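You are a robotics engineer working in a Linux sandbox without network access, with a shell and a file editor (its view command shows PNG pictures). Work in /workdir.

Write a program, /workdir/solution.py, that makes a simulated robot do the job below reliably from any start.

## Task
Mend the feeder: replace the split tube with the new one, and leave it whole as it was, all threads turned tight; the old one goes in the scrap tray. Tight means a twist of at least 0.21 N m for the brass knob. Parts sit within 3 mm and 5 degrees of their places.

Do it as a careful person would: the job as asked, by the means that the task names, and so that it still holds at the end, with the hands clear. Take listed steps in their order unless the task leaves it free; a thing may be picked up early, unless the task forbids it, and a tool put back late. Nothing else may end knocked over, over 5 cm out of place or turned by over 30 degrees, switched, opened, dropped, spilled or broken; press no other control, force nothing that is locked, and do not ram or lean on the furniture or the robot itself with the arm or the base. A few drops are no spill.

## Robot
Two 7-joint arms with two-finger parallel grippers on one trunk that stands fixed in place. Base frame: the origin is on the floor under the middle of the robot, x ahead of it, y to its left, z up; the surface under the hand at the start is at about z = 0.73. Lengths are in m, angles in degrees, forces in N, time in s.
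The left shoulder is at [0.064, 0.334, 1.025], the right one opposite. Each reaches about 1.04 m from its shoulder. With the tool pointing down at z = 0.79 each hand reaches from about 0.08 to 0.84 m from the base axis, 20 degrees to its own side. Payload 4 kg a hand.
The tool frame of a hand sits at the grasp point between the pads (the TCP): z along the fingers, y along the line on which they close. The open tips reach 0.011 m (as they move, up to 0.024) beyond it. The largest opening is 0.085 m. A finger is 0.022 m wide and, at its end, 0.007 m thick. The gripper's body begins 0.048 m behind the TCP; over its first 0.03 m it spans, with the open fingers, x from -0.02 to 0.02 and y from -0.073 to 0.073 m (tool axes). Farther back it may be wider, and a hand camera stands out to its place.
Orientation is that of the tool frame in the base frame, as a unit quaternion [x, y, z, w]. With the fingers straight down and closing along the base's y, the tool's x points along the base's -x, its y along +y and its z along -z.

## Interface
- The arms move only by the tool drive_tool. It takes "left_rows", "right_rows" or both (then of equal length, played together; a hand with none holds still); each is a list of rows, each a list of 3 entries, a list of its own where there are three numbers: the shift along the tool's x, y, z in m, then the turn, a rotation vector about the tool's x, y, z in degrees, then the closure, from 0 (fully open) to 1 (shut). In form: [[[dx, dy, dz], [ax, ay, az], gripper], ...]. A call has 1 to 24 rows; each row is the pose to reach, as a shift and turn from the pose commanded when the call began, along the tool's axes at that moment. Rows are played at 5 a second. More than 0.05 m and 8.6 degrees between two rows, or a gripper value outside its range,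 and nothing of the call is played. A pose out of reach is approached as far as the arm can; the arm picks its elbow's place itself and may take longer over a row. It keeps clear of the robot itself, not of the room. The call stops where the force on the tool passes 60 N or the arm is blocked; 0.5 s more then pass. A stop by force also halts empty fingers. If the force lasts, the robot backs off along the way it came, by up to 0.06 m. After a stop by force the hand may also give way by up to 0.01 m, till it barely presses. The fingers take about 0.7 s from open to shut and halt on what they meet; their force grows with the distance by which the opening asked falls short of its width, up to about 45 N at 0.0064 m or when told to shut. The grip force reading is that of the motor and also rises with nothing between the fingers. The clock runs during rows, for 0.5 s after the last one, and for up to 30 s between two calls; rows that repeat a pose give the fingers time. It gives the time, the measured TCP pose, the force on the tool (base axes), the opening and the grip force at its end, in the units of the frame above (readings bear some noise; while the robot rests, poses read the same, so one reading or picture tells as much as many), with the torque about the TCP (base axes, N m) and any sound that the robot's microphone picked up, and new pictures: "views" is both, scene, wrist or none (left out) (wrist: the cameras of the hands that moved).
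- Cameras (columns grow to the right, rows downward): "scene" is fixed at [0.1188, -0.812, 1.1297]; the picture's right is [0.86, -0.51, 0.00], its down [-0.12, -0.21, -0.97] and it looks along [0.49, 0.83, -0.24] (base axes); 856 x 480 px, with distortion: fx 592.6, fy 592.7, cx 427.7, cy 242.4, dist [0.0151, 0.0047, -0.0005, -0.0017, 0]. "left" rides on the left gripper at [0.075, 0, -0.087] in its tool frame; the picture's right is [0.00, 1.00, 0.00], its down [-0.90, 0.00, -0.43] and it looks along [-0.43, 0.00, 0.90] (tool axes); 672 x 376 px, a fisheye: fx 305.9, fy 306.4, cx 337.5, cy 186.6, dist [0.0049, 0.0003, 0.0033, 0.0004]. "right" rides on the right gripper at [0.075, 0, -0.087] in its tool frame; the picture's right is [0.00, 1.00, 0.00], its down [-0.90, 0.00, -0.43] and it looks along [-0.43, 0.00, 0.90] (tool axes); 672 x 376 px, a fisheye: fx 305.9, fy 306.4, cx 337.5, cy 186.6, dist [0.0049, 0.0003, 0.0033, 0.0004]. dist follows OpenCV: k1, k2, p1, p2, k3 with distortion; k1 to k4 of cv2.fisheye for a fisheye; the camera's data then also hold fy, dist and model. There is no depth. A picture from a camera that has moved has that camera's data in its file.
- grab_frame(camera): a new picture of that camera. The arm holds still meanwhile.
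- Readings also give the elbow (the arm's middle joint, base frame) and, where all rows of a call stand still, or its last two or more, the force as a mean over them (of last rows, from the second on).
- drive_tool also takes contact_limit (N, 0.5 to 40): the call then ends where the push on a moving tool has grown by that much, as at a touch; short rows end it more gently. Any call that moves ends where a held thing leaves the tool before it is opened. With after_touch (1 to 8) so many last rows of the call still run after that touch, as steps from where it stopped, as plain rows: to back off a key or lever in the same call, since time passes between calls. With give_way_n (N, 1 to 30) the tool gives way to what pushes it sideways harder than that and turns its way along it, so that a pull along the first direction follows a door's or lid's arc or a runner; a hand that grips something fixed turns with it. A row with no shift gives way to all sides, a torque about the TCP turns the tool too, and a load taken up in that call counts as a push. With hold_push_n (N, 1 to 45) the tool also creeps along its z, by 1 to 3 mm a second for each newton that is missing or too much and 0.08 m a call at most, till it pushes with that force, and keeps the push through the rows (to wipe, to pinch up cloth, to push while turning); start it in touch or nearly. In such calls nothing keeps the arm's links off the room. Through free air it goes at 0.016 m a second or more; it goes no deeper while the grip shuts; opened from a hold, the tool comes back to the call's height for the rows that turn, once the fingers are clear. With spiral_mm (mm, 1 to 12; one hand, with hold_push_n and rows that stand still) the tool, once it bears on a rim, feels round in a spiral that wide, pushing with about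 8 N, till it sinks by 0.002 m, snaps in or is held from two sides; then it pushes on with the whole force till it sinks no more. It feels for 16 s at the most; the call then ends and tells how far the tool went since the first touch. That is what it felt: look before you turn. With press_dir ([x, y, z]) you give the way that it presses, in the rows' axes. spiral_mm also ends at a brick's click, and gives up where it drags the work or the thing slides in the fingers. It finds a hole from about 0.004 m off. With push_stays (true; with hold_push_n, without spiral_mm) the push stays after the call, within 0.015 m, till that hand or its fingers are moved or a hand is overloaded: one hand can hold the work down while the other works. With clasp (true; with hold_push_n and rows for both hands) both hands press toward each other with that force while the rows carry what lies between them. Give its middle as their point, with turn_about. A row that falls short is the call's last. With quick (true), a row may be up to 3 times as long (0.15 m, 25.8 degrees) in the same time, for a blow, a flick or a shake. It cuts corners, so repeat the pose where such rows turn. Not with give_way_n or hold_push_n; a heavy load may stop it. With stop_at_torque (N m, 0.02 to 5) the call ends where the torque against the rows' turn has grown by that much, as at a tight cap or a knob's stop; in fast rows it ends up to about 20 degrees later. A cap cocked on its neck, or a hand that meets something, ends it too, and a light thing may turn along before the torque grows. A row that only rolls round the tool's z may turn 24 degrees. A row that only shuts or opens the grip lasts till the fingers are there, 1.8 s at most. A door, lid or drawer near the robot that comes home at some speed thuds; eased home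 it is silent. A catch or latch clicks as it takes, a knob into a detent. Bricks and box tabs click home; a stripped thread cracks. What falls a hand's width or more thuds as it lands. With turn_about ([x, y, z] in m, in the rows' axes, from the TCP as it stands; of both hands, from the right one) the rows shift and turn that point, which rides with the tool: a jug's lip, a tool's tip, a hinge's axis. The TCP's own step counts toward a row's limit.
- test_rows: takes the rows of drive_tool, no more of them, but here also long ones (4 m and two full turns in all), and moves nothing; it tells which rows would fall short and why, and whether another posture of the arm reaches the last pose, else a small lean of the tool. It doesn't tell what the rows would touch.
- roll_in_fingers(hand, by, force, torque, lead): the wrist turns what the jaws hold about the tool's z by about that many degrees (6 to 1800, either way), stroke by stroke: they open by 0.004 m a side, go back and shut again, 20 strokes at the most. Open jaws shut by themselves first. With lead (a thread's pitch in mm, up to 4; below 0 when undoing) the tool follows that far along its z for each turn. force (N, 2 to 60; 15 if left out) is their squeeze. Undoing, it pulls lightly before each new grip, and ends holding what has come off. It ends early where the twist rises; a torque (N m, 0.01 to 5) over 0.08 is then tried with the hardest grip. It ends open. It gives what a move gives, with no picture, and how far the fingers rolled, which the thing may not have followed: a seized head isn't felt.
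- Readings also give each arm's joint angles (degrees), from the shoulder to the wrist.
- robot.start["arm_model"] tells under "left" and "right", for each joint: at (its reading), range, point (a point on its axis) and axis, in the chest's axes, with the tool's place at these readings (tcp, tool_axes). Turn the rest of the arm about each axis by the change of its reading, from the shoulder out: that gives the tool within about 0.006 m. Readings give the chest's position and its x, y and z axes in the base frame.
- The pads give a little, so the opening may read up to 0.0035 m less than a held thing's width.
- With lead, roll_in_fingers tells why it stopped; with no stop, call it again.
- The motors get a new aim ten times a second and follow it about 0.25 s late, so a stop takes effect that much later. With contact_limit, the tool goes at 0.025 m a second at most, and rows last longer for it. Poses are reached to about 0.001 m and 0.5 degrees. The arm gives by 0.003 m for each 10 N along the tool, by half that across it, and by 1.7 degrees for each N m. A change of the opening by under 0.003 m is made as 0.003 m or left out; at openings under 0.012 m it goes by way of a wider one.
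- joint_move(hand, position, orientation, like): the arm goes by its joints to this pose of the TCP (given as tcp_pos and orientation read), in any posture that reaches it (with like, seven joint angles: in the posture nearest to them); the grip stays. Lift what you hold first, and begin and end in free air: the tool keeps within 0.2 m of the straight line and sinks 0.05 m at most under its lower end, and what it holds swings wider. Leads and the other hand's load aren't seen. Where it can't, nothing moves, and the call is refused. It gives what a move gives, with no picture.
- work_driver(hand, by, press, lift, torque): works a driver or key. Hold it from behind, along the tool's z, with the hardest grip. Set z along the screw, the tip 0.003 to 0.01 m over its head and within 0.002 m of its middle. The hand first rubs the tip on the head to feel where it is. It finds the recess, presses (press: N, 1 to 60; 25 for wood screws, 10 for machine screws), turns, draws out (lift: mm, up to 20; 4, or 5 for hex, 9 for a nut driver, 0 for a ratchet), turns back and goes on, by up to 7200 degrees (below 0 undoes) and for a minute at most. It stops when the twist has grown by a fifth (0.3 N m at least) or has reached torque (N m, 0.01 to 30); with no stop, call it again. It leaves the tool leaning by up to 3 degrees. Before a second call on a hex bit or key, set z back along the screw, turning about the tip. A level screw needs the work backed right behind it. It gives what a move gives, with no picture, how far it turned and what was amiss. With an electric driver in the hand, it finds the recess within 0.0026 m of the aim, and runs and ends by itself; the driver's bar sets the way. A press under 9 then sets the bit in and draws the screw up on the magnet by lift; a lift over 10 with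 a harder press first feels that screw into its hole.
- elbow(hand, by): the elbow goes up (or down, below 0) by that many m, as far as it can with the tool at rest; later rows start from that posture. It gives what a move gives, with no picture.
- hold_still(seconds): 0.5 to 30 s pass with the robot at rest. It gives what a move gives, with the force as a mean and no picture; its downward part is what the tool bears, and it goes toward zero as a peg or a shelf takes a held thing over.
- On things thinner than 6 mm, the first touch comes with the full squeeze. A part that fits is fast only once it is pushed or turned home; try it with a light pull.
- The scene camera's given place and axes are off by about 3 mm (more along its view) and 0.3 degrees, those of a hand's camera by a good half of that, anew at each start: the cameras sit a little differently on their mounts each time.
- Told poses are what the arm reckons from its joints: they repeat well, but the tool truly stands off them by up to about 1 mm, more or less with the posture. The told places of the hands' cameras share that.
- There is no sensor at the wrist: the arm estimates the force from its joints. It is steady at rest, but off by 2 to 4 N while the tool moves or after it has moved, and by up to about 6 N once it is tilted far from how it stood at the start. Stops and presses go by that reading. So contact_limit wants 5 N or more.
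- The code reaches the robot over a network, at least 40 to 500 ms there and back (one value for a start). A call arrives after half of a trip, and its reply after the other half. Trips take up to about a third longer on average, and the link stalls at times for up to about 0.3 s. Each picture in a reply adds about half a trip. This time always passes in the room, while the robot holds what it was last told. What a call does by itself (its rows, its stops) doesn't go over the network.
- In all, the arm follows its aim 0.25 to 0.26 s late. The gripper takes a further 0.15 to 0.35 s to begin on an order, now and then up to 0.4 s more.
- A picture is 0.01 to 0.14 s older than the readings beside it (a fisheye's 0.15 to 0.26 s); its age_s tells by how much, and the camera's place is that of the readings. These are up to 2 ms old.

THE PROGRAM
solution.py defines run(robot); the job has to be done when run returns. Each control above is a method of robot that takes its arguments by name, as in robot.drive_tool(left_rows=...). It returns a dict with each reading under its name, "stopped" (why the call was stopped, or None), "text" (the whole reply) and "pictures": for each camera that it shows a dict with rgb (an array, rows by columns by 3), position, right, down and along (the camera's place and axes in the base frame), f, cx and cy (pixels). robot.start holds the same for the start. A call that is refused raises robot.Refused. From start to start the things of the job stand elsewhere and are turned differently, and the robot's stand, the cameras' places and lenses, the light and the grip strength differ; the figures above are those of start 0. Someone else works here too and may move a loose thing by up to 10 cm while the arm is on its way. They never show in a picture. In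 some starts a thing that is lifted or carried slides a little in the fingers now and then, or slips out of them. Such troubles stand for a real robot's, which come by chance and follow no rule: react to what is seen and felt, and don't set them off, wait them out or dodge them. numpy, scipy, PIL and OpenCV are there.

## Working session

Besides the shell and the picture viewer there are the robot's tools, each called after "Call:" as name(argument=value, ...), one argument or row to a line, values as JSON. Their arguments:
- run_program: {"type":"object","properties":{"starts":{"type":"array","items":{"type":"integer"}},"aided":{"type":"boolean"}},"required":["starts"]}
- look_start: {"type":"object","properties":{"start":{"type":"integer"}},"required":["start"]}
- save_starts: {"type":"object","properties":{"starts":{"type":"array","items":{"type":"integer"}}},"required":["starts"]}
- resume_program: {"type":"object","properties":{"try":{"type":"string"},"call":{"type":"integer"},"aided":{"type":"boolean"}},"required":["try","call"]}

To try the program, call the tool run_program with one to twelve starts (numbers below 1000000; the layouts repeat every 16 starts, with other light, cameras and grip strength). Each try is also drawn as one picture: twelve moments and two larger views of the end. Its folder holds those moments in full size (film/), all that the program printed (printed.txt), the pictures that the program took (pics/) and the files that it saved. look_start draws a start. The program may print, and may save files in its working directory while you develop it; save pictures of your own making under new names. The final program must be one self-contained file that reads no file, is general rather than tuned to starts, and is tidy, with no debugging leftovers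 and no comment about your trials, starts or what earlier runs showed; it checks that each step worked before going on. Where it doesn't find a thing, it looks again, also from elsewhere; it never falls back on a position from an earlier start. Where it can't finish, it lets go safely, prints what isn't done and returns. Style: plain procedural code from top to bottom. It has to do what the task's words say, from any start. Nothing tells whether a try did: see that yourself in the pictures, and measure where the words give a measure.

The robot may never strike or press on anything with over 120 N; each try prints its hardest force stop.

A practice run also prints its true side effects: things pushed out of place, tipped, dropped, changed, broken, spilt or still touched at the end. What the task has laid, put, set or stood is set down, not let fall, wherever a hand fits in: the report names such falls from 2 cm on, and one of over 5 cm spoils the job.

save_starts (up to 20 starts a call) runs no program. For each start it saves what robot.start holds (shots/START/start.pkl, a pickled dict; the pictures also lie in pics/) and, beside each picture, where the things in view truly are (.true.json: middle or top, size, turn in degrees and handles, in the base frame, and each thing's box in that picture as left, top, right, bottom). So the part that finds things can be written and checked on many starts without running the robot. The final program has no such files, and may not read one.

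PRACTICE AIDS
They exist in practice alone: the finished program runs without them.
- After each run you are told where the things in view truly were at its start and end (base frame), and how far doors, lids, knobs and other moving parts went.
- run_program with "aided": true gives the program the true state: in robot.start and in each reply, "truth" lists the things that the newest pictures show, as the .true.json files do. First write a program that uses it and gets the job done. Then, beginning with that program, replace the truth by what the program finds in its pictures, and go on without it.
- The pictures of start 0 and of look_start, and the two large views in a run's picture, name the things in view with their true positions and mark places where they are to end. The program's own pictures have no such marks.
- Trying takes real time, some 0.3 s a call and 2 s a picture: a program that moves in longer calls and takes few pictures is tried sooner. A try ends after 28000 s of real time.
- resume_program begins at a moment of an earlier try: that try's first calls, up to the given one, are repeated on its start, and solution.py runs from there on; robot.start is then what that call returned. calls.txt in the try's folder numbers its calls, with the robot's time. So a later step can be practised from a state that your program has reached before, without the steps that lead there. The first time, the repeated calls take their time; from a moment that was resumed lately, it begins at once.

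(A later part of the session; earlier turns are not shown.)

View /workdir/pics/z.png

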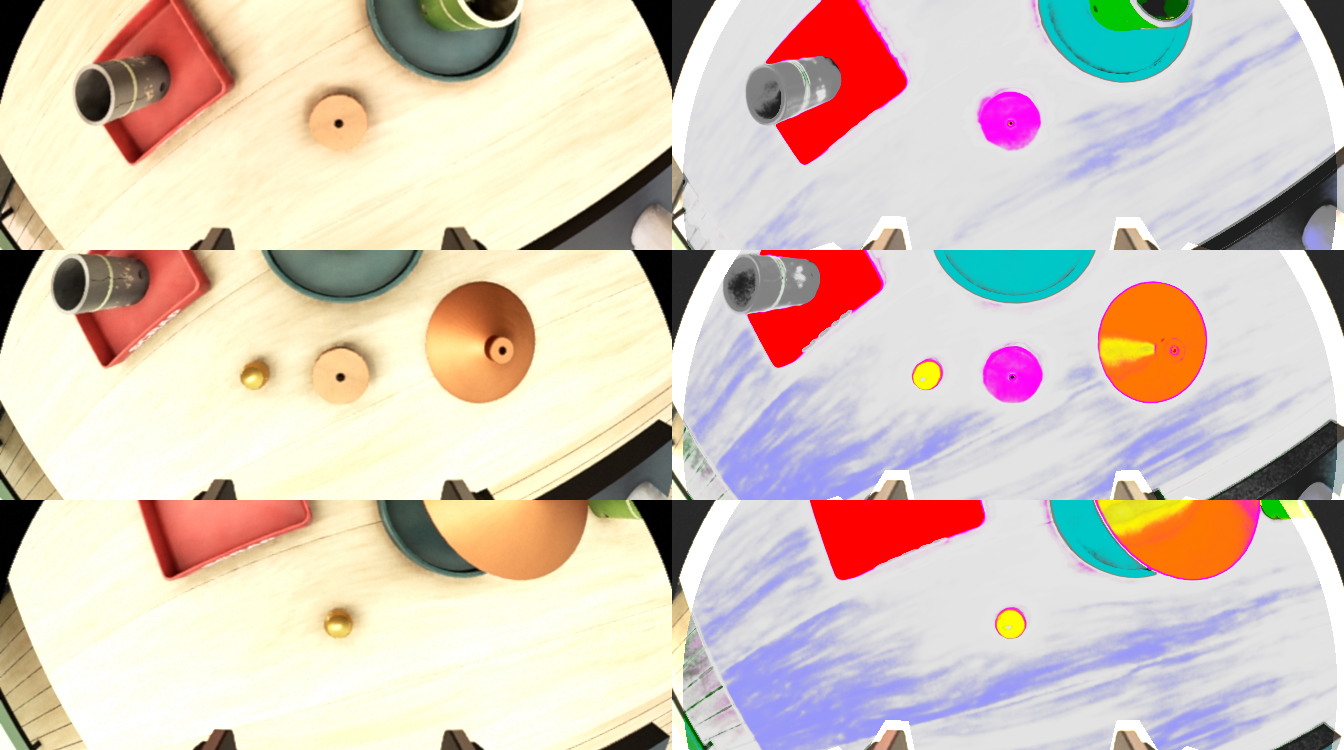

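```bash
cd /workdir; wc -l dev/final.py; sed -n 1,430p dev/final.py
```

```text
1298 dev/final.py
"""Mend the bird feeder: take it apart, scrap the split tube and rebuild it round the new one."""
import cv2
import numpy as np
from scipy.optimize import minimize
from scipy.spatial.transform import Rotation

X, Y, UP = np.eye(3)
TABLE = 0.73
TRAVEL = 0.96       # an empty hand clears everything at this height
ARM = 0.727         # farthest way from shoulder to wrist
WRIST = 0.31        # from the wrist to the grasp point
OPEN = 0.085
SHOULDER = {'left': np.array([0.064, 0.334, 1.025]), 'right': np.array([0.064, -0.334, 1.025])}
SIDE = {'left': 1, 'right': -1}
PITCH = 0.00125     # of the knob's thread
THREAD = 2160       # degrees from tight to free
STROKE = 290        # degrees that the wrist turns in one go

# Map of the table, for heights and for colours seen from above.
CELL = 0.004
GRID = np.mgrid[0.16:1.1:CELL, -0.66:0.66:CELL].transpose(1, 2, 0)

# outline: (radius, height over the foot); seat: height of the foot on the feeder;
# hold: height over the foot where the pads cross the axis; past: how far the tips go beyond that point;
# tilt: lean of the hand with which the part goes over the rod; slack: how far it can slide and still be held.
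TUBE = dict(outline=[(0.028, 0.0), (0.028, 0.05), (0.028, 0.1)],
            seat=0.01, hold=0.085, past=0.02, width=0.055, opening=0.08, tilt=40, slack=0.02)
PARTS = {
    'dish': dict(outline=[(0.078, 0.0), (0.08, 0.025)], colours=['dish'], seat=0.0),
    'split tube': dict(TUBE, colours=['grey', 'dark']),
    'new tube': dict(TUBE, colours=['green', 'bore', 'dark']),
    'collar': dict(outline=[(0.02, 0.0), (0.0285, 0.008), (0.0285, 0.022)], colours=['wood', 'copper', 'dark'],
                   seat=0.102, hold=0.019, past=0.008, width=0.056, opening=0.078, tilt=0, slack=0.011),
    'roof': dict(outline=[(0.07, 0.0), (0.07, 0.002), (0.014, 0.028), (0.014, 0.042)], colours=['copper', 'wood'],
                 seat=0.124, hold=0.036, past=0.008, width=0.0275, opening=0.046, tilt=0, slack=0.011),
    'knob': dict(outline=[(0.0148, 0.0), (0.0148, 0.016), (0.0135, 0.019), (0.01, 0.023), (0.005, 0.0263), (0.001, 0.027)],
                 colours=['brass'], seat=0.166, hold=0.011, past=0.008, width=0.029, opening=0.046, tilt=0, slack=0.011),
}
BUILD = ['new tube', 'collar', 'roof', 'knob']      # the mended feeder, from the dish up
DISH_SECTION = [(0.08, 0.025), (0.075, 0.025), (0.073, 0.004), (0.025, 0.004), (0.004, 0.035), (0.004, 0.178)]
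TRAY_FLOOR, TRAY_RIM = 0.004, 0.035
BAND = 0.068        # height of the pale band on an upright tube

# Colours as (log R/G, log G/B, log G), relative to the table top.
PALETTE = {
    'table': [(-0.02, -0.04, 0.08), (0.02, 0.03, -0.08), (0.08, 0.07, -0.42), (0.11, 0.11, -0.75)],
    'paper': [(-0.1, -0.22, 0.1), (-0.1, -0.25, -0.4)],
    'dark': [(-0.08, -0.2, -1.2), (-0.05, -0.15, -2.0), (0.0, -0.05, -2.8), (0.2, 0.1, -2.3)],
    'dish': [(-0.22, -0.1, -0.75), (-0.33, -0.11, -1.0), (-0.3, -0.08, -1.4), (-0.42, -0.09, -1.8)],
    'green': [(-0.12, 0.3, -0.35), (-0.2, 0.55, -0.65), (-0.27, 0.7, -0.9), (-0.45, 0.75, -1.25), (-0.3, 0.35, -1.4)],
    'bore': [(0.0, 0.18, -0.6), (0.02, 0.25, -1.0), (0.05, 0.25, -1.6)],
    'grey': [(-0.04, -0.09, -0.4), (-0.03, -0.08, -0.6), (-0.07, -0.11, -0.85), (0.01, 0.0, -0.8), (0.08, 0.0, -1.15), (0.15, 0.05, -1.6)],
    'copper': [(0.2, 0.26, -0.08), (0.31, 0.3, -0.3), (0.42, 0.31, -0.53), (0.52, 0.36, -0.78), (0.61, 0.45, -1.1), (0.72, 0.56, -1.5)],
    'wood': [(0.18, 0.17, -0.24), (0.24, 0.18, -0.37), (0.29, 0.18, -0.57), (0.33, 0.21, -0.85), (0.4, 0.3, -1.2)],
    'brass': [(-0.03, 0.2, 0.22), (0.04, 0.3, -0.05), (0.1, 0.48, -0.22), (0.23, 0.61, -0.6), (0.33, 0.76, -0.8), (0.4, 0.9, -1.1), (0.17, 0.65, -1.2)],
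    'red': [(0.57, -0.05, -0.7), (0.75, -0.09, -1.0), (0.96, -0.03, -1.45), (1.15, 0.03, -1.85)],
}
EDGE_BIAS = np.array([0.001, 0.0, 0.002])      # the fingers' rounded edges look set back by this much
LIKENESS = 0.45     # a part counts as seen where its outline fits at least so well
SURE = 0.6          # and a search ends where it fits so well

# robot; hand: the one at work; held: its part; undone: degrees that the knob is off tight; tray; leaflet;
# drawn: how far the feeder has been shifted; taken: spots that were not free; tried: grasps that failed;
# retrying: a step has just gone wrong; mount: the cameras' places on the hands; white: the table's colour.
state = {}
reading = {}        # the robot's newest readings
aims = {}           # per hand: commanded pose (x, y, z, yaw, tilt), its axes and the closure
poses = {}          # per part: centre and axis
lost = set()        # parts that have to be looked for
unsure = set()      # parts to be lifted and set down anew, as they may not sit properly


class Trouble(Exception):
    """A step went wrong and can be tried again."""


class Unfinished(Exception):
    """The job cannot be carried on."""


# ---------------------------------------------------------------- shapes

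def turned(angle, about):
    return Rotation.from_rotvec(angle * about, degrees=True).as_matrix()


def attitude(yaw, tilt):
    """Tool axes. At yaw 180 the camera is on the far side; tilt swings the fingers toward the camera's side."""
    return turned(yaw, UP) @ np.diag([-1.0, 1.0, -1.0]) @ turned(tilt, Y)


def apart(a, b):
    return np.linalg.norm(np.asarray(a)[..., :2] - np.asarray(b)[..., :2], axis=-1)


def height(part):
    return PARTS[part]['outline'][-1][1]


def radius(part):
    return max(r for r, _ in PARTS[part]['outline'])


def revolved(outline, foot, axis):
    across = np.cross(axis, X if abs(axis[0]) < 0.9 else Y)
    across /= np.linalg.norm(across)
    angles = np.linspace(0, 2 * np.pi, 48, endpoint=False)[:, None]
    ring = np.cos(angles) * across + np.sin(angles) * np.cross(axis, across)
    return np.vstack([foot + z * axis + r * ring for r, z in outline])


def surface(part, centre, axis, grow=0.0):
    outline = [(r + grow, z * (1 + 2 * grow / height(part)) - grow) for r, z in PARTS[part]['outline']]
    return revolved(outline, centre - axis * height(part) / 2, axis)


def solid(part, centre, axis):
    """Points all over a part."""
    corners = np.array(DISH_SECTION if part == 'dish' else [(0, 0), *PARTS[part]['outline'], (0, height(part))])
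    outline = np.vstack([np.linspace(a, b, 2 + int(np.linalg.norm(b - a) / 0.005)) for a, b in zip(corners, corners[1:])])
    return revolved(outline, centre - axis * height(part) / 2, axis)


def resting(part, xy, axis, support=TABLE):
    """Centre of a part that rests on a level support."""
    return np.r_[xy[:2], support - surface(part, np.zeros(3), axis)[:, 2].min()]


def seated(part, xy):
    raised = PITCH * state['undone'] / 360 if part == 'knob' else 0.0
    return resting(part, xy, UP, TABLE + PARTS[part]['seat'] + raised)


def tip_reach(width):
    return 0.0245 - 0.0135 * ((width - 0.012) / 0.073) ** 2


def hand_points(opening):
    """Points all through the fingers, the gripper's body, the camera and the wrist, in tool axes."""
    gap, tip = opening / 2, tip_reach(opening)
    boxes = [((-0.011, gap, tip - 0.04), (0.011, gap + 0.008, tip)),
             ((-0.02, gap, -0.05), (0.02, gap + 0.028, tip - 0.038)),
             ((-0.02, 0.0, -0.09), (0.02, gap + 0.03, -0.05)),
             ((0.03, 0.0, -0.125), (0.095, 0.025, -0.08)),
             ((-0.052, 0.0, -WRIST), (0.052, 0.045, -0.082))]
    points = [np.stack(np.meshgrid(*[np.linspace(a, b, 2 + int((b - a) / 0.01)) for a, b in zip(*box)]), -1).reshape(-1, 3)
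              for box in boxes]
    return np.vstack(points + [half * [1, -1, 1] for half in points])


# ---------------------------------------------------------------- moving

def call(control, **arguments):
    try:
        reply = getattr(state['robot'], control)(**arguments)
    except state['robot'].Refused as refusal:
        raise Trouble(f'{control} was refused: {refusal}') from None
    reading.update(reply)
    return reply


def other_hand(hand):
    return 'left' if hand == 'right' else 'right'


def tcp(hand):
    return np.array(reading[hand + '_tcp_pos'], float)


def tool_axes(hand):
    return Rotation.from_quat(reading[hand + '_orientation']).as_matrix()


def adopt_measured_pose(hand, yaw):
    """Aim at where the hand is. Its yaw lies within half a turn of the one given."""
    axes = tool_axes(hand)
    yaw += (np.degrees(np.arctan2(-axes[0, 1], axes[1, 1])) - yaw + 180) % 360 - 180
    aims[hand].update(pose=np.r_[tcp(hand), yaw, np.degrees(np.arctan2(axes[2, 0], -axes[2, 2]))], axes=axes)


def rows_along(hand, path, roll=False):
    aim, rows = aims[hand], []
    for pose in path:
        if roll:
            turn = (aim['pose'][3] - pose[3]) * UP
        else:
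            turn = Rotation.from_matrix(aim['axes'].T @ attitude(*pose[3:])).as_rotvec(degrees=True)
        rows.append([((pose[:3] - aim['pose'][:3]) @ aim['axes']).tolist(), turn.tolist(), aim['closure']])
    return rows


def grip_is_lost(hand):
    return bool(state['held']) and abs(reading[hand + '_grip_width'] - PARTS[state['held']['part']]['width']) > 0.008


def move(hand, to=(), z=None, yaw=None, opening=None, step=0.04, roll=False, **options):
    """Go straight to a pose, of which the leading entries are given. Tells whether a stop asked for ended the move."""
    aim = aims[hand]
    goal = np.r_[to, aim['pose'][len(to):]]
    goal[2] = goal[2] if z is None else z
    goal[3] = goal[3] if yaw is None else yaw
    if opening is not None:
        aim['closure'] = 1 - opening / OPEN
    way = goal - aim['pose']
    count = 1 + int(max(np.linalg.norm(way[:3]) / step, np.linalg.norm(way[3:]) / (23 if roll else 8)))
    path = np.linspace(aim['pose'], goal, count + 1)[1:]
    for stretch in np.array_split(path, 1 + count // 20):
        rows = rows_along(hand, stretch, roll)
        reply = call('drive_tool', **{hand + '_rows': rows}, **options)
        aim.update(pose=stretch[-1], axes=aim['axes'] @ turned(1, np.array(rows[-1][1])))
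        stop = reply['stopped'] or ''
        short = 'out of reach' in reply['text']
        if "on the row's line" in stop:
            aim['pose'][2] = tcp(hand)[2]
        elif stop or short or np.linalg.norm(tcp(hand) - stretch[-1][:3]) > 0.007:
            adopt_measured_pose(hand, stretch[:, 3].mean())
        if grip_is_lost(hand):
            raise Trouble(f"the {state['held']['part']} slipped out of the fingers")
        if 'asked' in stop:
            return True
        if stop or short:
            raise Trouble(stop or f'the {hand} hand fell short')
    return False


def lower(hand, z, beyond=0.0, firm=12):
    """Go down gently to a height, or a little beyond it. Tells whether the hand came to bear on something."""
    for limit in (6, firm, firm, firm):
        before = tcp(hand)[2]
        if not move(hand, z=z - beyond, step=0.005, contact_limit=limit):
            return False
        if tcp(hand)[2] < z + 0.003 or (limit > 6 and tcp(hand)[2] > before - 0.003):
            break
    return True


def settle(hand):
    """Take out what the arm stands off its aim sideways."""
    goal = aims[hand]['pose'].copy()
    for _ in range(3):
        if apart(goal, tcp(hand)) < 0.0004:
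            break
        move(hand, goal[:2] + 0.7 * (goal[:2] - tcp(hand)[:2]))
        aims[hand]['pose'] = goal.copy()


def route(hand, pose, high):
    """Up, across and down to a pose."""
    here = aims[hand]['pose']
    return [np.r_[here[:2], max(here[2], high), here[3:]], np.r_[pose[:2], max(pose[2], high), pose[3:]], np.array(pose, float)]


def follow(hand, waypoints, **options):
    for pose in waypoints:
        if np.abs(pose - aims[hand]['pose']).max() > 1e-4:
            move(hand, pose, **options)


def can_follow(hand, waypoints):
    rows_each = 24 // len(waypoints)
    path = np.vstack([np.linspace(a, b, rows_each + 1)[1:] for a, b in zip([aims[hand]['pose']] + waypoints, waypoints)])
    return 'fall short' not in call('test_rows', **{hand + '_rows': rows_along(hand, path)})['text']


def stretch_of_arm(hand, pose):
    return np.linalg.norm(pose[:3] - WRIST * attitude(*pose[3:])[:, 2] - SHOULDER[hand])


def easy_yaw(hand, xy, tilt=0):
    """The yaw in the middle of the wrist's range. A leaning hand is turned aside, out of line with the forearm."""
    away = xy[:2] - SHOULDER[hand][:2]
    aside = np.clip(200 * (0.8 - np.linalg.norm(away)), 0, 50) if tilt > 10 else 0
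    return 180 + np.degrees(np.arctan2(away[1], away[0])) - SIDE[hand] * aside


def rest_pose(hand):
    return np.array([0.55, 0.38 * SIDE[hand], 1.15, 180, 25])


def unwind(hand):
    """Go to the rest pose by the joints, with the elbow up and the wrist in the middle of its range."""
    pose = rest_pose(hand)
    call('joint_move', hand=hand, position=pose[:3].tolist(), like=[0, 15, 0, 70, 0, 70, 0],
         orientation=Rotation.from_matrix(attitude(*pose[3:])).as_quat().tolist())
    adopt_measured_pose(hand, pose[3])


def is_wound_up(hand):
    joints = reading[hand + '_joint angles']
    return joints[1] < 0 or joints[5] < 0 or abs(joints[2]) > 70 or abs(joints[4]) > 70


def rest(hand):
    try:
        follow(hand, route(hand, rest_pose(hand), 1.0), opening=OPEN)
    except Trouble:
        if tcp(hand)[2] < TRAVEL:
            raise
        unwind(hand)
    if is_wound_up(hand):
        unwind(hand)


def work_with(hand):
    """Only one hand is over the work at a time."""
    if hand != state['hand']:
        rest(state['hand'])
        state['hand'] = hand


def nearer_hand(xy):
    return min(SHOULDER, key=lambda hand: apart(xy, SHOULDER[hand]))


def way_from_shoulders(xy):
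    return np.min([apart(xy, shoulder) for shoulder in SHOULDER.values()], axis=0)


def reach_at(z):
    """How far from its shoulder a hand gets at a height, fingers down."""
    return np.sqrt(ARM ** 2 - (z + WRIST - SHOULDER['left'][2]) ** 2)


def hover(xy, z):
    """Bring the nearer hand over a place, fingers down, as far as it reaches."""
    hand = nearer_hand(xy)
    work_with(hand)
    share = np.clip(way_from_shoulders(xy), 0.28, reach_at(max(z, TRAVEL)) - 0.01) / way_from_shoulders(xy)
    near = SHOULDER[hand][:2] + share * (xy[:2] - SHOULDER[hand][:2])
    follow(hand, route(hand, np.r_[near, max(z, relief_round(near, 0.1) + 0.04), easy_yaw(hand, xy), 0], TRAVEL), opening=OPEN)
    return hand


# ---------------------------------------------------------------- pictures

def project(view, points):
    rays = (np.asarray(points, float) - view['position']) @ view['axes']
    across = np.hypot(rays[..., 0], rays[..., 1]) + 1e-9
    angle = np.arctan2(across, rays[..., 2])
    bent = angle * np.polyval([*view['dist'][::-1], 1], angle ** 2)
    return rays[..., :2] * (bent / across)[..., None] * view['focal'] + view['middle']


def silhouette(view, points):
    """Outline of points in a picture, in sixteenths of a pixel."""
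    return cv2.convexHull(np.int32(np.round(16 * project(view, points))))


def mask_of(view, points):
    return cv2.fillConvexPoly(np.zeros(view['seen'].shape, np.uint8), silhouette(view, points), 1, shift=4)


def sample(image, pixels):
    pixels = np.float32(pixels)
    return cv2.remap(np.float32(image), pixels[..., 0], pixels[..., 1], cv2.INTER_LINEAR)


def from_above(view, image, z):
    """A picture's content laid out on the map, as if all of it were at one height."""
    return sample(image, project(view, np.dstack([GRID, np.full(GRID.shape[:2], z)])))


def lit_colour(colours):
    return np.median(colours[colours[:, 2] > np.percentile(colours[:, 2], 80) - 0.3], axis=0)


def make_view(hand, picture):
    """Sort a hand camera's pixels by colour, leaving out the fingers, what they hold and the other arm."""
    place, axes, width = tcp(hand), tool_axes(hand), reading[hand + '_grip_width']
    rows, columns = np.indices(picture['rgb'].shape[:2])
    view = dict(position=place + axes @ state['mount'][hand], tcp=place, tool=axes, dist=list(picture['dist']),
                axes=np.column_stack([picture['right'], picture['down'], picture['along']]),
                focal=np.array([picture['f'], picture['fy']]), middle=np.array([picture['cx'], picture['cy']]),
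                seen=np.hypot(columns - picture['cx'], rows - picture['cy']) < 1.07 * picture['f'])
    gap, tip = width / 2, tip_reach(width)
    finger = [(y, z) for y in (gap - 0.001, gap + 0.009) for z in (tip + 0.001, tip - 0.04)]
    link = [(gap - 0.001, tip - 0.04), (gap + 0.014, tip - 0.028), (gap + 0.034, tip - 0.043), (0.07, -0.06), (0.004, -0.06)]
    hidden = [np.array([(x, side * y, z) for x in (-half, half) for y, z in section])
              for side in (-1, 1) for section, half in ((finger, 0.0125), (link, 0.02))]
    if state['held'] and hand == state['hand']:
        hidden.append(surface(state['held']['part'], state['held']['centre'], state['held']['axis'], 0.003))
    for points in hidden:
        view['seen'] &= mask_of(view, place + points @ axes.T) == 0
    other = other_hand(hand)
    joints = [tcp(other), tcp(other) - WRIST * tool_axes(other)[:, 2], np.array(reading[other + '_elbow'])]
    for point in np.linspace(joints[:-1], joints[1:], 8).reshape(-1, 3):
        if (point - view['position']) @ picture['along'] > 0.05:
            view['seen'] &= mask_of(view, revolved([(0.04, -0.05), (0.065, 0), (0.04, 0.05)], point, UP)) == 0

    rgb = np.log(cv2.GaussianBlur(np.float32(picture['rgb']), (0, 0), 0.7) + 8)
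    colour = np.dstack([rgb[..., 0] - rgb[..., 1], rgb[..., 1] - rgb[..., 2], rgb[..., 1]])
    table = view['seen'] & (abs(colour[..., 0] - 0.12) < 0.13) & (abs(colour[..., 1] - 0.25) < 0.19) & (abs(columns - picture['cx']) < 250)
    unclipped = table & (picture['rgb'][..., 0] < 245)
    if unclipped.sum() > 2000:      # an overexposed table looks too pale, and its shadows too warm
        state['white'] = lit_colour(colour[table])
        state['white'][:2] = (state['white'][:2] + lit_colour(colour[unclipped])[:2]) / 2
    colour -= state['white']
    weight = np.float32([1, 1, 0.3]) ** 2
    distance = {name: np.sqrt(np.min([(colour - np.float32(shade)) ** 2 @ weight for shade in shades], axis=0))
                for name, shades in PALETTE.items()}
    least = np.min(list(distance.values()), axis=0)
    odds = {name: np.exp((least - distance[name]) / 0.025) for name in PALETTE}
    total = sum(odds.values())
    view.update({name: odds[name] / total * view['seen'] for name in PALETTE}, light=np.exp(colour[..., 2]))
    return view


def look(hand):
    return make_view(hand, call('grab_frame', camera=hand)['pictures'][hand])


def mount_error(views):
    """How far a camera sits off its told place, from the outline of the open fingers in its pictures."""
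    view, light = views[0], np.minimum(np.max([view['light'] for view in views], axis=0), 0.9)
    corners = np.array([(0.011, 0.0495, 0.005), (0.011, 0.0495, 0.011), (0.011, 0.0425, 0.011),
                        (-0.011, 0.0425, 0.011), (-0.011, 0.0425, -0.02)])
    edges = np.linspace(corners[:-1], corners[1:], 10, axis=1)[:, 1:-1]

    def contrast(shift, depths):
        total = 0.0
        for side in (-1, 1):
            pixels = project(view, view['tcp'] + (edges * [1, side, 1] - shift) @ view['tool'].T)
            along = pixels[:, -1:] - pixels[:, :1]
            out = side * along[..., ::-1] * [-1, 1] / np.linalg.norm(along, axis=-1, keepdims=True)
            total += sum(np.mean(sample(light, pixels + d * out) - sample(light, pixels - d * out)) for d in depths)
        return total

    shift = max(0.002 * np.mgrid[-3:4, -3:4, -3:4].reshape(3, -1).T, key=lambda s: contrast(s, (2, 5)))
    for depths in ((1, 2, 3, 5), (0.7, 1.5)):
        shift = climb(lambda s: contrast(s, depths), shift, 0.001)
```

```bash
cd /workdir; sed -n 430,870p dev/final.py
```

```text
        shift = climb(lambda s: contrast(s, depths), shift, 0.001)
    return shift - EDGE_BIAS


# ---------------------------------------------------------------- fitting a part to pictures

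def climb(score, start, step):
    simplex = start + step * np.vstack([np.zeros(len(start)), np.eye(len(start))])
    options = dict(initial_simplex=simplex, xatol=5e-5, fatol=np.inf, maxfev=80 * len(start))
    return minimize(lambda x: -score(x), start, method='Nelder-Mead', options=options).x


def standing_parts():
    held = state['held'] and state['held']['part']
    return [part for part in PARTS if part not in lost and part != held]


def clues_to(part, views):
    """Per view, the pixels that speak for and against a part, without those that other parts account for."""
    clues = []
    for view in views:
        colours = {name: view[name].copy() for name in PARTS[part]['colours']}
        seen = np.float32(view['seen'])
        for other in set(standing_parts()) - {part, 'dish'}:
            covered = mask_of(view, surface(other, *poses[other], 0.003))
            for name in PARTS[other]['colours']:
                if name in colours or part == 'dish':
                    seen = np.maximum(seen - covered * view[name], 0)
                if name in colours:
                    colours[name] *= 1 - covered
        own = sum(colours.values())
        vote = 1.3 * own - 0.3 * seen - 0.7 * (view['table'] + view['paper'])
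        if 'copper' not in colours:     # the outermost pixels of these parts pass for table
            vote = cv2.dilate(vote, cv2.getStructuringElement(cv2.MORPH_CROSS, (3, 3)))
        clues.append(dict(view=view, seen=seen, own=own, main=colours[PARTS[part]['colours'][0]], vote=vote,
                          pale=view['grey'] + view['table'] + view['paper']))
    return clues


def sum_within(image, outline):
    low = np.maximum(outline.min(axis=(0, 1)) // 16, 0)
    high = np.maximum(outline.max(axis=(0, 1)) // 16 + 2, 0)
    window = image[low[1]:high[1], low[0]:high[0]]
    if window.size == 0:
        return 0.0
    mask = cv2.fillConvexPoly(np.zeros(window.shape, np.uint8), outline - 16 * low, 1, shift=4)
    return float(np.sum(window, where=mask > 0))


def count(part, clues, what, centre, axis, grow=0.0):
    """Sum of one kind of clue over a part's outline. On a tube's rim only pale pixels count, as votes."""
    total, points = 0.0, surface(part, centre, axis, grow)
    for clue in clues:
        view = clue['view']
        total += sum_within(clue[what], silhouette(view, points))
        if 'tube' in part:
            end = centre + axis * height(part) / 2 * np.sign(axis @ (view['position'] - centre))
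            for r, sign in ((0.024, 1), (0.028, -1)):
                circle = silhouette(view, revolved([(r, 0)], end, axis))
                total += sign * sum_within(clue[what], circle)
                if what == 'vote':
                    total -= sign * 0.5 * sum_within(clue['pale'], circle)
    return total


def likeness(part, clues, centre, axis):
    """Near 1 where the part's colours fill its outline and end there."""
    own, own_wide, seen, seen_wide = (count(part, clues, what, centre, axis, grow)
                                      for what in ('own', 'seen') for grow in (0, 0.008))
    return own / (seen + 30) - (own_wide - own) / (seen_wide - seen + 30)


def fit(part, clues, centre, axis, shifts=(X, Y), turns=()):
    """Shift and turn a part till its outline fits best. Gives its centre, its axis and the votes for it."""
    moves = np.array([np.r_[shift, 0, 0, 0] for shift in shifts] + [np.r_[0, 0, 0, 1700 * turn] for turn in turns])

    def moved(amounts):
        change = amounts @ moves
        return centre + change[:3], turned(1, change[3:]) @ axis

    def votes(amounts):
        return count(part, clues, 'vote', *moved(amounts))

    best = climb(votes, climb(votes, np.zeros(len(moves)), 0.005), 0.0015)
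    return *moved(best), votes(best)


def turns_open_to(axis):
    return [UP] if abs(axis[2]) < 0.999 else []


def is_borne(part, centre, axis):
    """Tells whether a part could rest so, neither sunk in the table nor floating."""
    points = solid(part, centre, axis)
    return points[:, 2].min() > TABLE - 0.008 and (points[:, 2] - widened(relief([part]), 0.008)[cells(points)]).min() < 0.012


def best_pose(part, clues, xy):
    """How a part lies: standing, upside down, on its side or, where that fits clearly better, raised or leaning."""
    sides = [turned(heading, UP) @ X for heading in range(0, 360, 45)]
    axes = [UP] + ([turned(55, side) @ UP for side in sides] if part == 'roof' else [-UP] + sides)
    upright, *toppled = (fit(part, clues, resting(part, xy, axis), axis, turns=turns_open_to(axis)) for axis in axes)
    level = [upright] + sorted(toppled, key=lambda found: -found[2])[:3]
    best = max(level, key=lambda found: found[2])
    raised = [fit(part, clues, centre, axis, (X, Y, UP), turns_open_to(axis)) for centre, axis, _ in level]
    starts = [found[:2] for found in raised] + [(raised[0][0], turned(18, side) @ UP) for side in sides[::2]]
    leaning = [fit(part, clues, centre, axis, (X, Y, UP), np.linalg.svd([axis])[2][1:]) for centre, axis in starts]
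    for freer in (raised, leaning):
        for centre, axis, votes in sorted(freer, key=lambda found: -found[2]):
            if votes > best[2] + 0.03 * abs(best[2]) and is_borne(part, centre, axis):
                best = centre, axis, votes
    return best[:2]


def band_brightness(views, centre, axis):
    """How much paler a tube is where its band should be than just above and below."""
    steps = np.arange(-0.012, 0.0121, 0.001)
    rings = revolved([(0.028, BAND - 0.05 + step) for step in steps], centre, axis).reshape(len(steps), -1, 3)
    outward = rings[0] - rings[0].mean(axis=0)
    profile, points = np.zeros(len(steps)), 1
    for view in views:
        rays = view['position'] - rings[len(steps) // 2]
        pixels = project(view, rings)
        facing = (np.sum(rays * outward, axis=1) > 0.15 * 0.028 * np.linalg.norm(rays, axis=1)) & (sample(view['seen'], pixels).min(axis=0) > 0.9)
        profile += sample(view['light'], pixels)[:, facing].sum(axis=1)
        points += facing.sum()
    return (profile[6:-6].max() - np.median(profile)) / points


# ---------------------------------------------------------------- where things are

def cells(points):
    index = np.round((np.asarray(points)[..., :2] - GRID[0, 0]) / CELL).astype(int)
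    return tuple(np.moveaxis(np.clip(index, 0, np.array(GRID.shape[:2]) - 1), -1, 0))


def depth_in_tray(xy):
    """How far a place lies within the tray's walls."""
    centre, axes, half = state['tray']
    return (half - abs((xy[..., :2] - centre) @ axes)).min(axis=-1)


def relief_of(parts):
    heights = np.full(GRID.shape[:2], TABLE)
    for part in parts:
        points = solid(part, *poses[part])
        np.maximum.at(heights, cells(points), points[:, 2])
    return heights


def relief(without=()):
    """Height of everything known, over the map."""
    walls = TABLE + TRAY_RIM * (abs(depth_in_tray(GRID)) < 0.005)
    return np.max([state['leaflet'], walls, relief_of(set(standing_parts()) - set(without))], axis=0)


def widened(heights, margin):
    size = 2 * round(margin / CELL) + 1
    return cv2.dilate(heights, cv2.getStructuringElement(cv2.MORPH_ELLIPSE, (size, size)))


def room(without=()):
    """Distance to the nearest thing, over the map."""
    return CELL * cv2.distanceTransform(np.uint8(relief(without) < TABLE + 0.001), cv2.DIST_L2, 5)


def relief_round(xy, distance):
    return relief()[apart(GRID, xy) < distance].max(initial=TABLE)


def whereabouts(part):
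    centre, axis = poses[part]
    dish = poses['dish'][0]
    foot = surface(part, centre, axis)[:, 2].min() - TABLE
    if axis[2] > 0.997 and np.linalg.norm(centre - seated(part, dish)) < 0.005:
        return 'rod'
    if depth_in_tray(centre) > 0:
        return 'tray' if foot < TRAY_FLOOR + 0.008 and depth_in_tray(surface(part, centre, axis)).min() > -0.02 else 'astray'
    return 'table' if axis[2] > 0.999 and foot < 0.004 and apart(centre, dish) > 0.13 else 'astray'


def on_rod():
    """The parts on the feeder's rod, from the dish up."""
    return [part for part in standing_parts() if part != 'dish' and whereabouts(part) == 'rod']


def move_feeder(xy):
    for part in on_rod() + ['dish']:
        poses[part] = seated(part, xy), UP


def widest_of_feeder():
    return 'roof' if 'roof' in on_rod() else 'dish'


def check_feeder(view):
    """Measure the feeder's place anew. Tells how far off it was."""
    part = widest_of_feeder()
    clues = clues_to(part, [view])
    centre, axis, _ = fit(part, clues, *poses[part])
    if likeness(part, clues, centre, axis) < LIKENESS:
        lost.add('dish')
        raise Trouble('the feeder is not where it was')
    error = apart(centre, poses[part][0])
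    move_feeder(centre)
    return error


def check(part, view):
    """Measure a part's place anew. Tells how far off it was."""
    before = poses[part][0]
    mounted = whereabouts(part) == 'rod'
    if mounted:
        check_feeder(view)
    clues = clues_to(part, [view])
    centre, axis, _ = fit(part, clues, *poses[part], turns=turns_open_to(poses[part][1]))
    if likeness(part, clues, centre, axis) < LIKENESS or (mounted and apart(centre, poses[part][0]) > 0.005):
        lost.add(part)
        raise Trouble(f'the {part} is not where it should be')
    if not mounted:
        poses[part] = centre, axis
    return apart(poses[part][0], before)


def notice_changes(views):
    """A part is lost where bare table shows in its place."""
    for part in standing_parts():
        for view in views:
            mask = mask_of(view, surface(part, *poses[part])) > 0
            if mask.sum() > 60 and view['table'][mask].mean() > 0.6:
                lost.add('dish' if whereabouts(part) == 'rod' else part)
    if lost:
        raise Trouble('something has been moved: ' + ', '.join(sorted(lost)))


def likely_places(part, views, z, near, within=np.inf):
    """Places where a patch of the part's colour and size shows, the likeliest first."""
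    clues = clues_to(part, views)
    found, seen = (sum(from_above(clue['view'], clue[what], z) for clue in clues) for what in ('main', 'seen'))
    share = found / np.maximum(seen, 1) * (state['leaflet'] < TABLE + 0.01)
    inner, outer = (2 * int(factor * radius(part) / CELL) + 1 for factor in (0.8, 2.5))
    score = cv2.blur(share, (inner, inner)) - cv2.blur(share, (outer, outer))
    score[(way_from_shoulders(GRID) > 0.9) | (apart(GRID, near) > within)] = 0
    places = []
    while score.max() > 0.12 and len(places) < 3:
        places.append(GRID.reshape(-1, 2)[np.argmax(score / (1 + 3 * apart(GRID, near)))])
        score[apart(GRID, places[-1]) < 2 * radius(part) + 0.03] = 0
    return places


def overviews():
    """Pictures of the whole table, from new places each time."""
    for x, y, tilt in ((0.55, 0.38, 25), (0.42, 0.3, 10), (0.62, 0.1, 25), (0.42, 0.55, 10)):
        views = []
        for hand in SHOULDER:
            work_with(hand)
            follow(hand, route(hand, np.r_[x, y * SIDE[hand], 1.15, 180, tilt], TRAVEL), opening=OPEN)
            views.append(look(hand))
        yield views


def find_feeder():
    part = widest_of_feeder()
    for views in overviews():
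        for xy in likely_places(part, views, TABLE + PARTS[part]['seat'] + 0.012, poses['dish'][0]):
            move_feeder(xy)
            try:
                while check_feeder(look(hover(poses['dish'][0], 0.99))) > 0.01:
                    pass
            except Trouble:
                continue
            lost.discard('dish')
            return
    raise Unfinished('the feeder was not found')


def find_tray():
    """Measure the tray's rim. Gives the view that showed it."""
    for views in overviews():
        for view in sorted(views, key=lambda view: -view['red'].sum()):
            red = np.uint8(from_above(view, view['red'], TABLE + 0.7 * TRAY_RIM) > 0.5)
            patches = cv2.findContours(cv2.morphologyEx(red, cv2.MORPH_OPEN, np.ones((2, 2))), cv2.RETR_EXTERNAL, cv2.CHAIN_APPROX_NONE)[0]
            for patch in patches:
                corners = GRID[0, 0] + CELL * cv2.boxPoints(cv2.minAreaRect(patch))[:, ::-1]
                sides = np.diff(corners[:3], axis=0)
                lengths = np.linalg.norm(sides, axis=1)
                if 0.11 < lengths.min() and 0.14 < lengths.max() < 0.2:
                    state['tray'] = corners.mean(axis=0), sides.T / lengths, lengths / 2 - 0.003
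                    return view
    raise Unfinished('the scrap tray was not found')


def find_leaflet(views):
    """The leaflet leans back from the near edge of the paper that shows."""
    paper = np.uint8(np.any([from_above(view, view['paper'], TABLE) > 0.5 for view in views], axis=0) & (GRID[..., 0] > 0.6))
    _, labels, sizes, _ = cv2.connectedComponentsWithStats(cv2.morphologyEx(paper, cv2.MORPH_OPEN, np.ones((2, 2))))
    paper = (labels > 0) & (sizes[labels, cv2.CC_STAT_AREA] * CELL ** 2 > 0.005)
    behind = CELL * np.cumsum(np.maximum.accumulate(paper, axis=0), axis=0)
    state['leaflet'] = TABLE + np.minimum(2.2 * behind, 0.27)


def right_way_up(part, views, centre, axis):
    """A tube's outline is the same both ways; the new one's band tells which end is its top."""
    if 'tube' in part and axis[2] < 0:
        axis = -axis
    if part == 'new tube':
        doubt = 0.05 if axis[2] > 0.7 else 0.0
        if band_brightness(views, centre, -axis) > band_brightness(views, centre, axis) + doubt:
            return -axis
    return axis


def examine(part, xy):
    """Look at a place from three sides. Gives likeness, centre and axis of whatever may be the part."""
    hand = hover(xy, TABLE + 0.06 + 0.8 * max(height(part), 2 * radius(part)))
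    views = []
    for aside in (0, 100, -100):
        move(hand, yaw=easy_yaw(hand, xy) + aside, roll=True)
        views.append(look(hand))
    clues = clues_to(part, views)
    for place in likely_places(part, views, TABLE + height(part) / 2, xy, within=0.11):
        centre, axis = best_pose(part, clues, place)
        if apart(centre, place) < 0.06:
            yield likeness(part, clues, centre, axis), centre, right_way_up(part, views, centre, axis)


def sightings(part):
    for views in overviews():
        for xy in likely_places(part, views, TABLE + height(part) / 2, poses[part][0]):
            try:
                yield from examine(part, xy)
            except Trouble:
                rest(state['hand'])


def find_on_rod(part):
    """Tells whether a part has ended up in its seat on the feeder."""
    stack = on_rod()
    if any(PARTS[other]['seat'] >= PARTS[part]['seat'] for other in stack):
        return False
    seat = seated(part, poses['dish'][0])
    clues = clues_to(part, [look(hover(seat, TRAVEL))])
    centre, axis, _ = fit(part, clues, seat, UP)
    if likeness(part, clues, centre, axis) < LIKENESS or apart(centre, seat) > 0.005:
        return False
    poses[part] = seat, UP
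    lost.discard(part)
    return True


def find(part):
    """Look for a part till it is seen for sure, or else take the best that was seen."""
    if find_on_rod(part):
        return
    best = LIKENESS
    for like, centre, axis in sightings(part):
        if like > best:
            best, pose = like, (centre, axis)
        if best > SURE:
            break
    if best == LIKENESS:
        raise Unfinished(f'the {part} was not found')
    poses[part] = pose
    lost.discard(part)


# ---------------------------------------------------------------- planning

def crowding(points, maps):
    """A price for coming near to things, and a high one for running into them."""
    where = cells(points)
    depths = [(heights[where] - points[:, 2]).max() for heights in maps]
    return sum(price for price, depth in zip((200, 30, 8), depths) if depth > 0) + 5000 * max(depths[0], 0)


def maps_without(part):
    heights = relief([part])
    return [widened(heights, margin) for margin in (0.004, 0.01, 0.02)]


def grasp_place(part, yaw, tilt, later_tilt):
    """Where the hand takes a part so that the tips stay above its underside, now and when it is set down."""
    spec, (centre, axis) = PARTS[part], poses[part]
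    axes, tip = attitude(yaw, tilt), tip_reach(spec['width'])
    hold = height(part) - spec['hold'] if 'tube' in part and axis[2] < -0.5 else spec['hold']
    place = centre + (hold - height(part) / 2) * axis + (spec['past'] - tip) * axes[:, 2]
    corners = np.array([(x, 0, tip) for x in (-0.011, 0.011)]) @ axes.T
    for up in (UP, axes @ attitude(yaw, later_tilt)[2]):
        place += up * max(0, (surface(part, centre, axis) @ up).min() + 0.0025 - ((place + corners) @ up).min())
    return np.r_[place, yaw, tilt]


def goal_place(goal):
    return state['tray'][0] if goal == 'tray' else poses['dish'][0]


def grasps(part, goal):
    """Ways to take a part, the best first: hand, pose, tilt for setting down, and whether it can go to its goal so."""
    spec, (centre, axis) = PARTS[part], poses[part]
    lean, heading = np.degrees([np.arccos(np.clip(axis[2], -1, 1)), np.arctan2(axis[1], axis[0])])
    maps, body, found = maps_without(part), hand_points(spec['opening']), []
    tilts = [spec['tilt']] if whereabouts(part) == 'rod' else range(-10, 21, 10) if part == 'roof' else range(-30, 71, 10)
    for hand in SHOULDER:
        easy = easy_yaw(hand, centre)
        if turns_open_to(axis):
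            ways = [(easy + (heading + flip - easy + 180) % 360 - 180, sign) for flip, sign in ((180, 1), (0, -1))]
        else:
            ways = [(easy + aside, sign) for aside in range(-140, 141, 10) for sign in ((1, -1) if lean > 90 else (1,))]
        for yaw, sign in ways:
            for left_lying in ([False] if lean < 45 or part == 'roof' else [False, True]):
                swing = sign * (lean - 90 * left_lying)
                for later in tilts:
                    if not -33 <= later - swing <= 73:
                        continue
                    pose = grasp_place(part, yaw, later - swing, later)
                    if stretch_of_arm(hand, np.r_[pose[:2], TRAVEL, pose[3:]]) > ARM:
                        continue
                    arrival = np.r_[goal_place(goal)[:2], TRAVEL, easy_yaw(hand, goal_place(goal), later), later]
                    if goal == 'rod':
                        direct = later == spec['tilt'] and not left_lying and stretch_of_arm(hand, arrival) < ARM
                    else:
                        direct = stretch_of_arm(hand, arrival) < ARM if goal == 'tray' else not left_lying
                    price = (40 * (not direct) + 60 * (left_lying and not direct) + 2 * (hand != state['hand'])
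                             + 0.1 * abs(yaw - easy_yaw(hand, centre, pose[4])) + 0.01 * (pose[4] - 15) ** 2 + 0.01 * (later - 15) ** 2
                             + 0.5 * abs(later - (0 if left_lying else spec['tilt'])) * (abs(swing) < 45)
                             + 60 * max(apart(centre, SHOULDER[hand]), apart(arrival, SHOULDER[hand]))
                             + crowding(pose[:3] + body @ attitude(*pose[3:]).T, maps)
                             + 30 * sum(np.trace(axes.T @ attitude(*pose[3:])) > 2.5 for axes in state['tried'].get(part, [])))
                    found.append((price, hand, pose, later, direct))
    return [way[1:] for way in sorted(found, key=lambda way: way[0])]


def free_spots(hand, part):
    """Bare places near the feeder, off the tubes' ways and well inside the table, the best first."""
    dish = poses['dish'][0]
    spots, clear = GRID[::5, ::5].reshape(-1, 2), room()[::5, ::5].ravel()
    needed = max(radius(part) + 0.03, 0.065, height(part))
    price = (apart(spots, dish) + 1.5 * np.maximum(0.52 - spots[:, 0], 0) + 2 * np.maximum(apart(spots, SHOULDER[hand]) - 0.58, 0)
             + 5 * np.maximum(needed + 0.015 - clear, 0))
    for tube, end in (('split tube', state['tray'][0]), ('new tube', poses['new tube'][0][:2])):
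        if 'new tube' not in on_rod() and tube != part:
```

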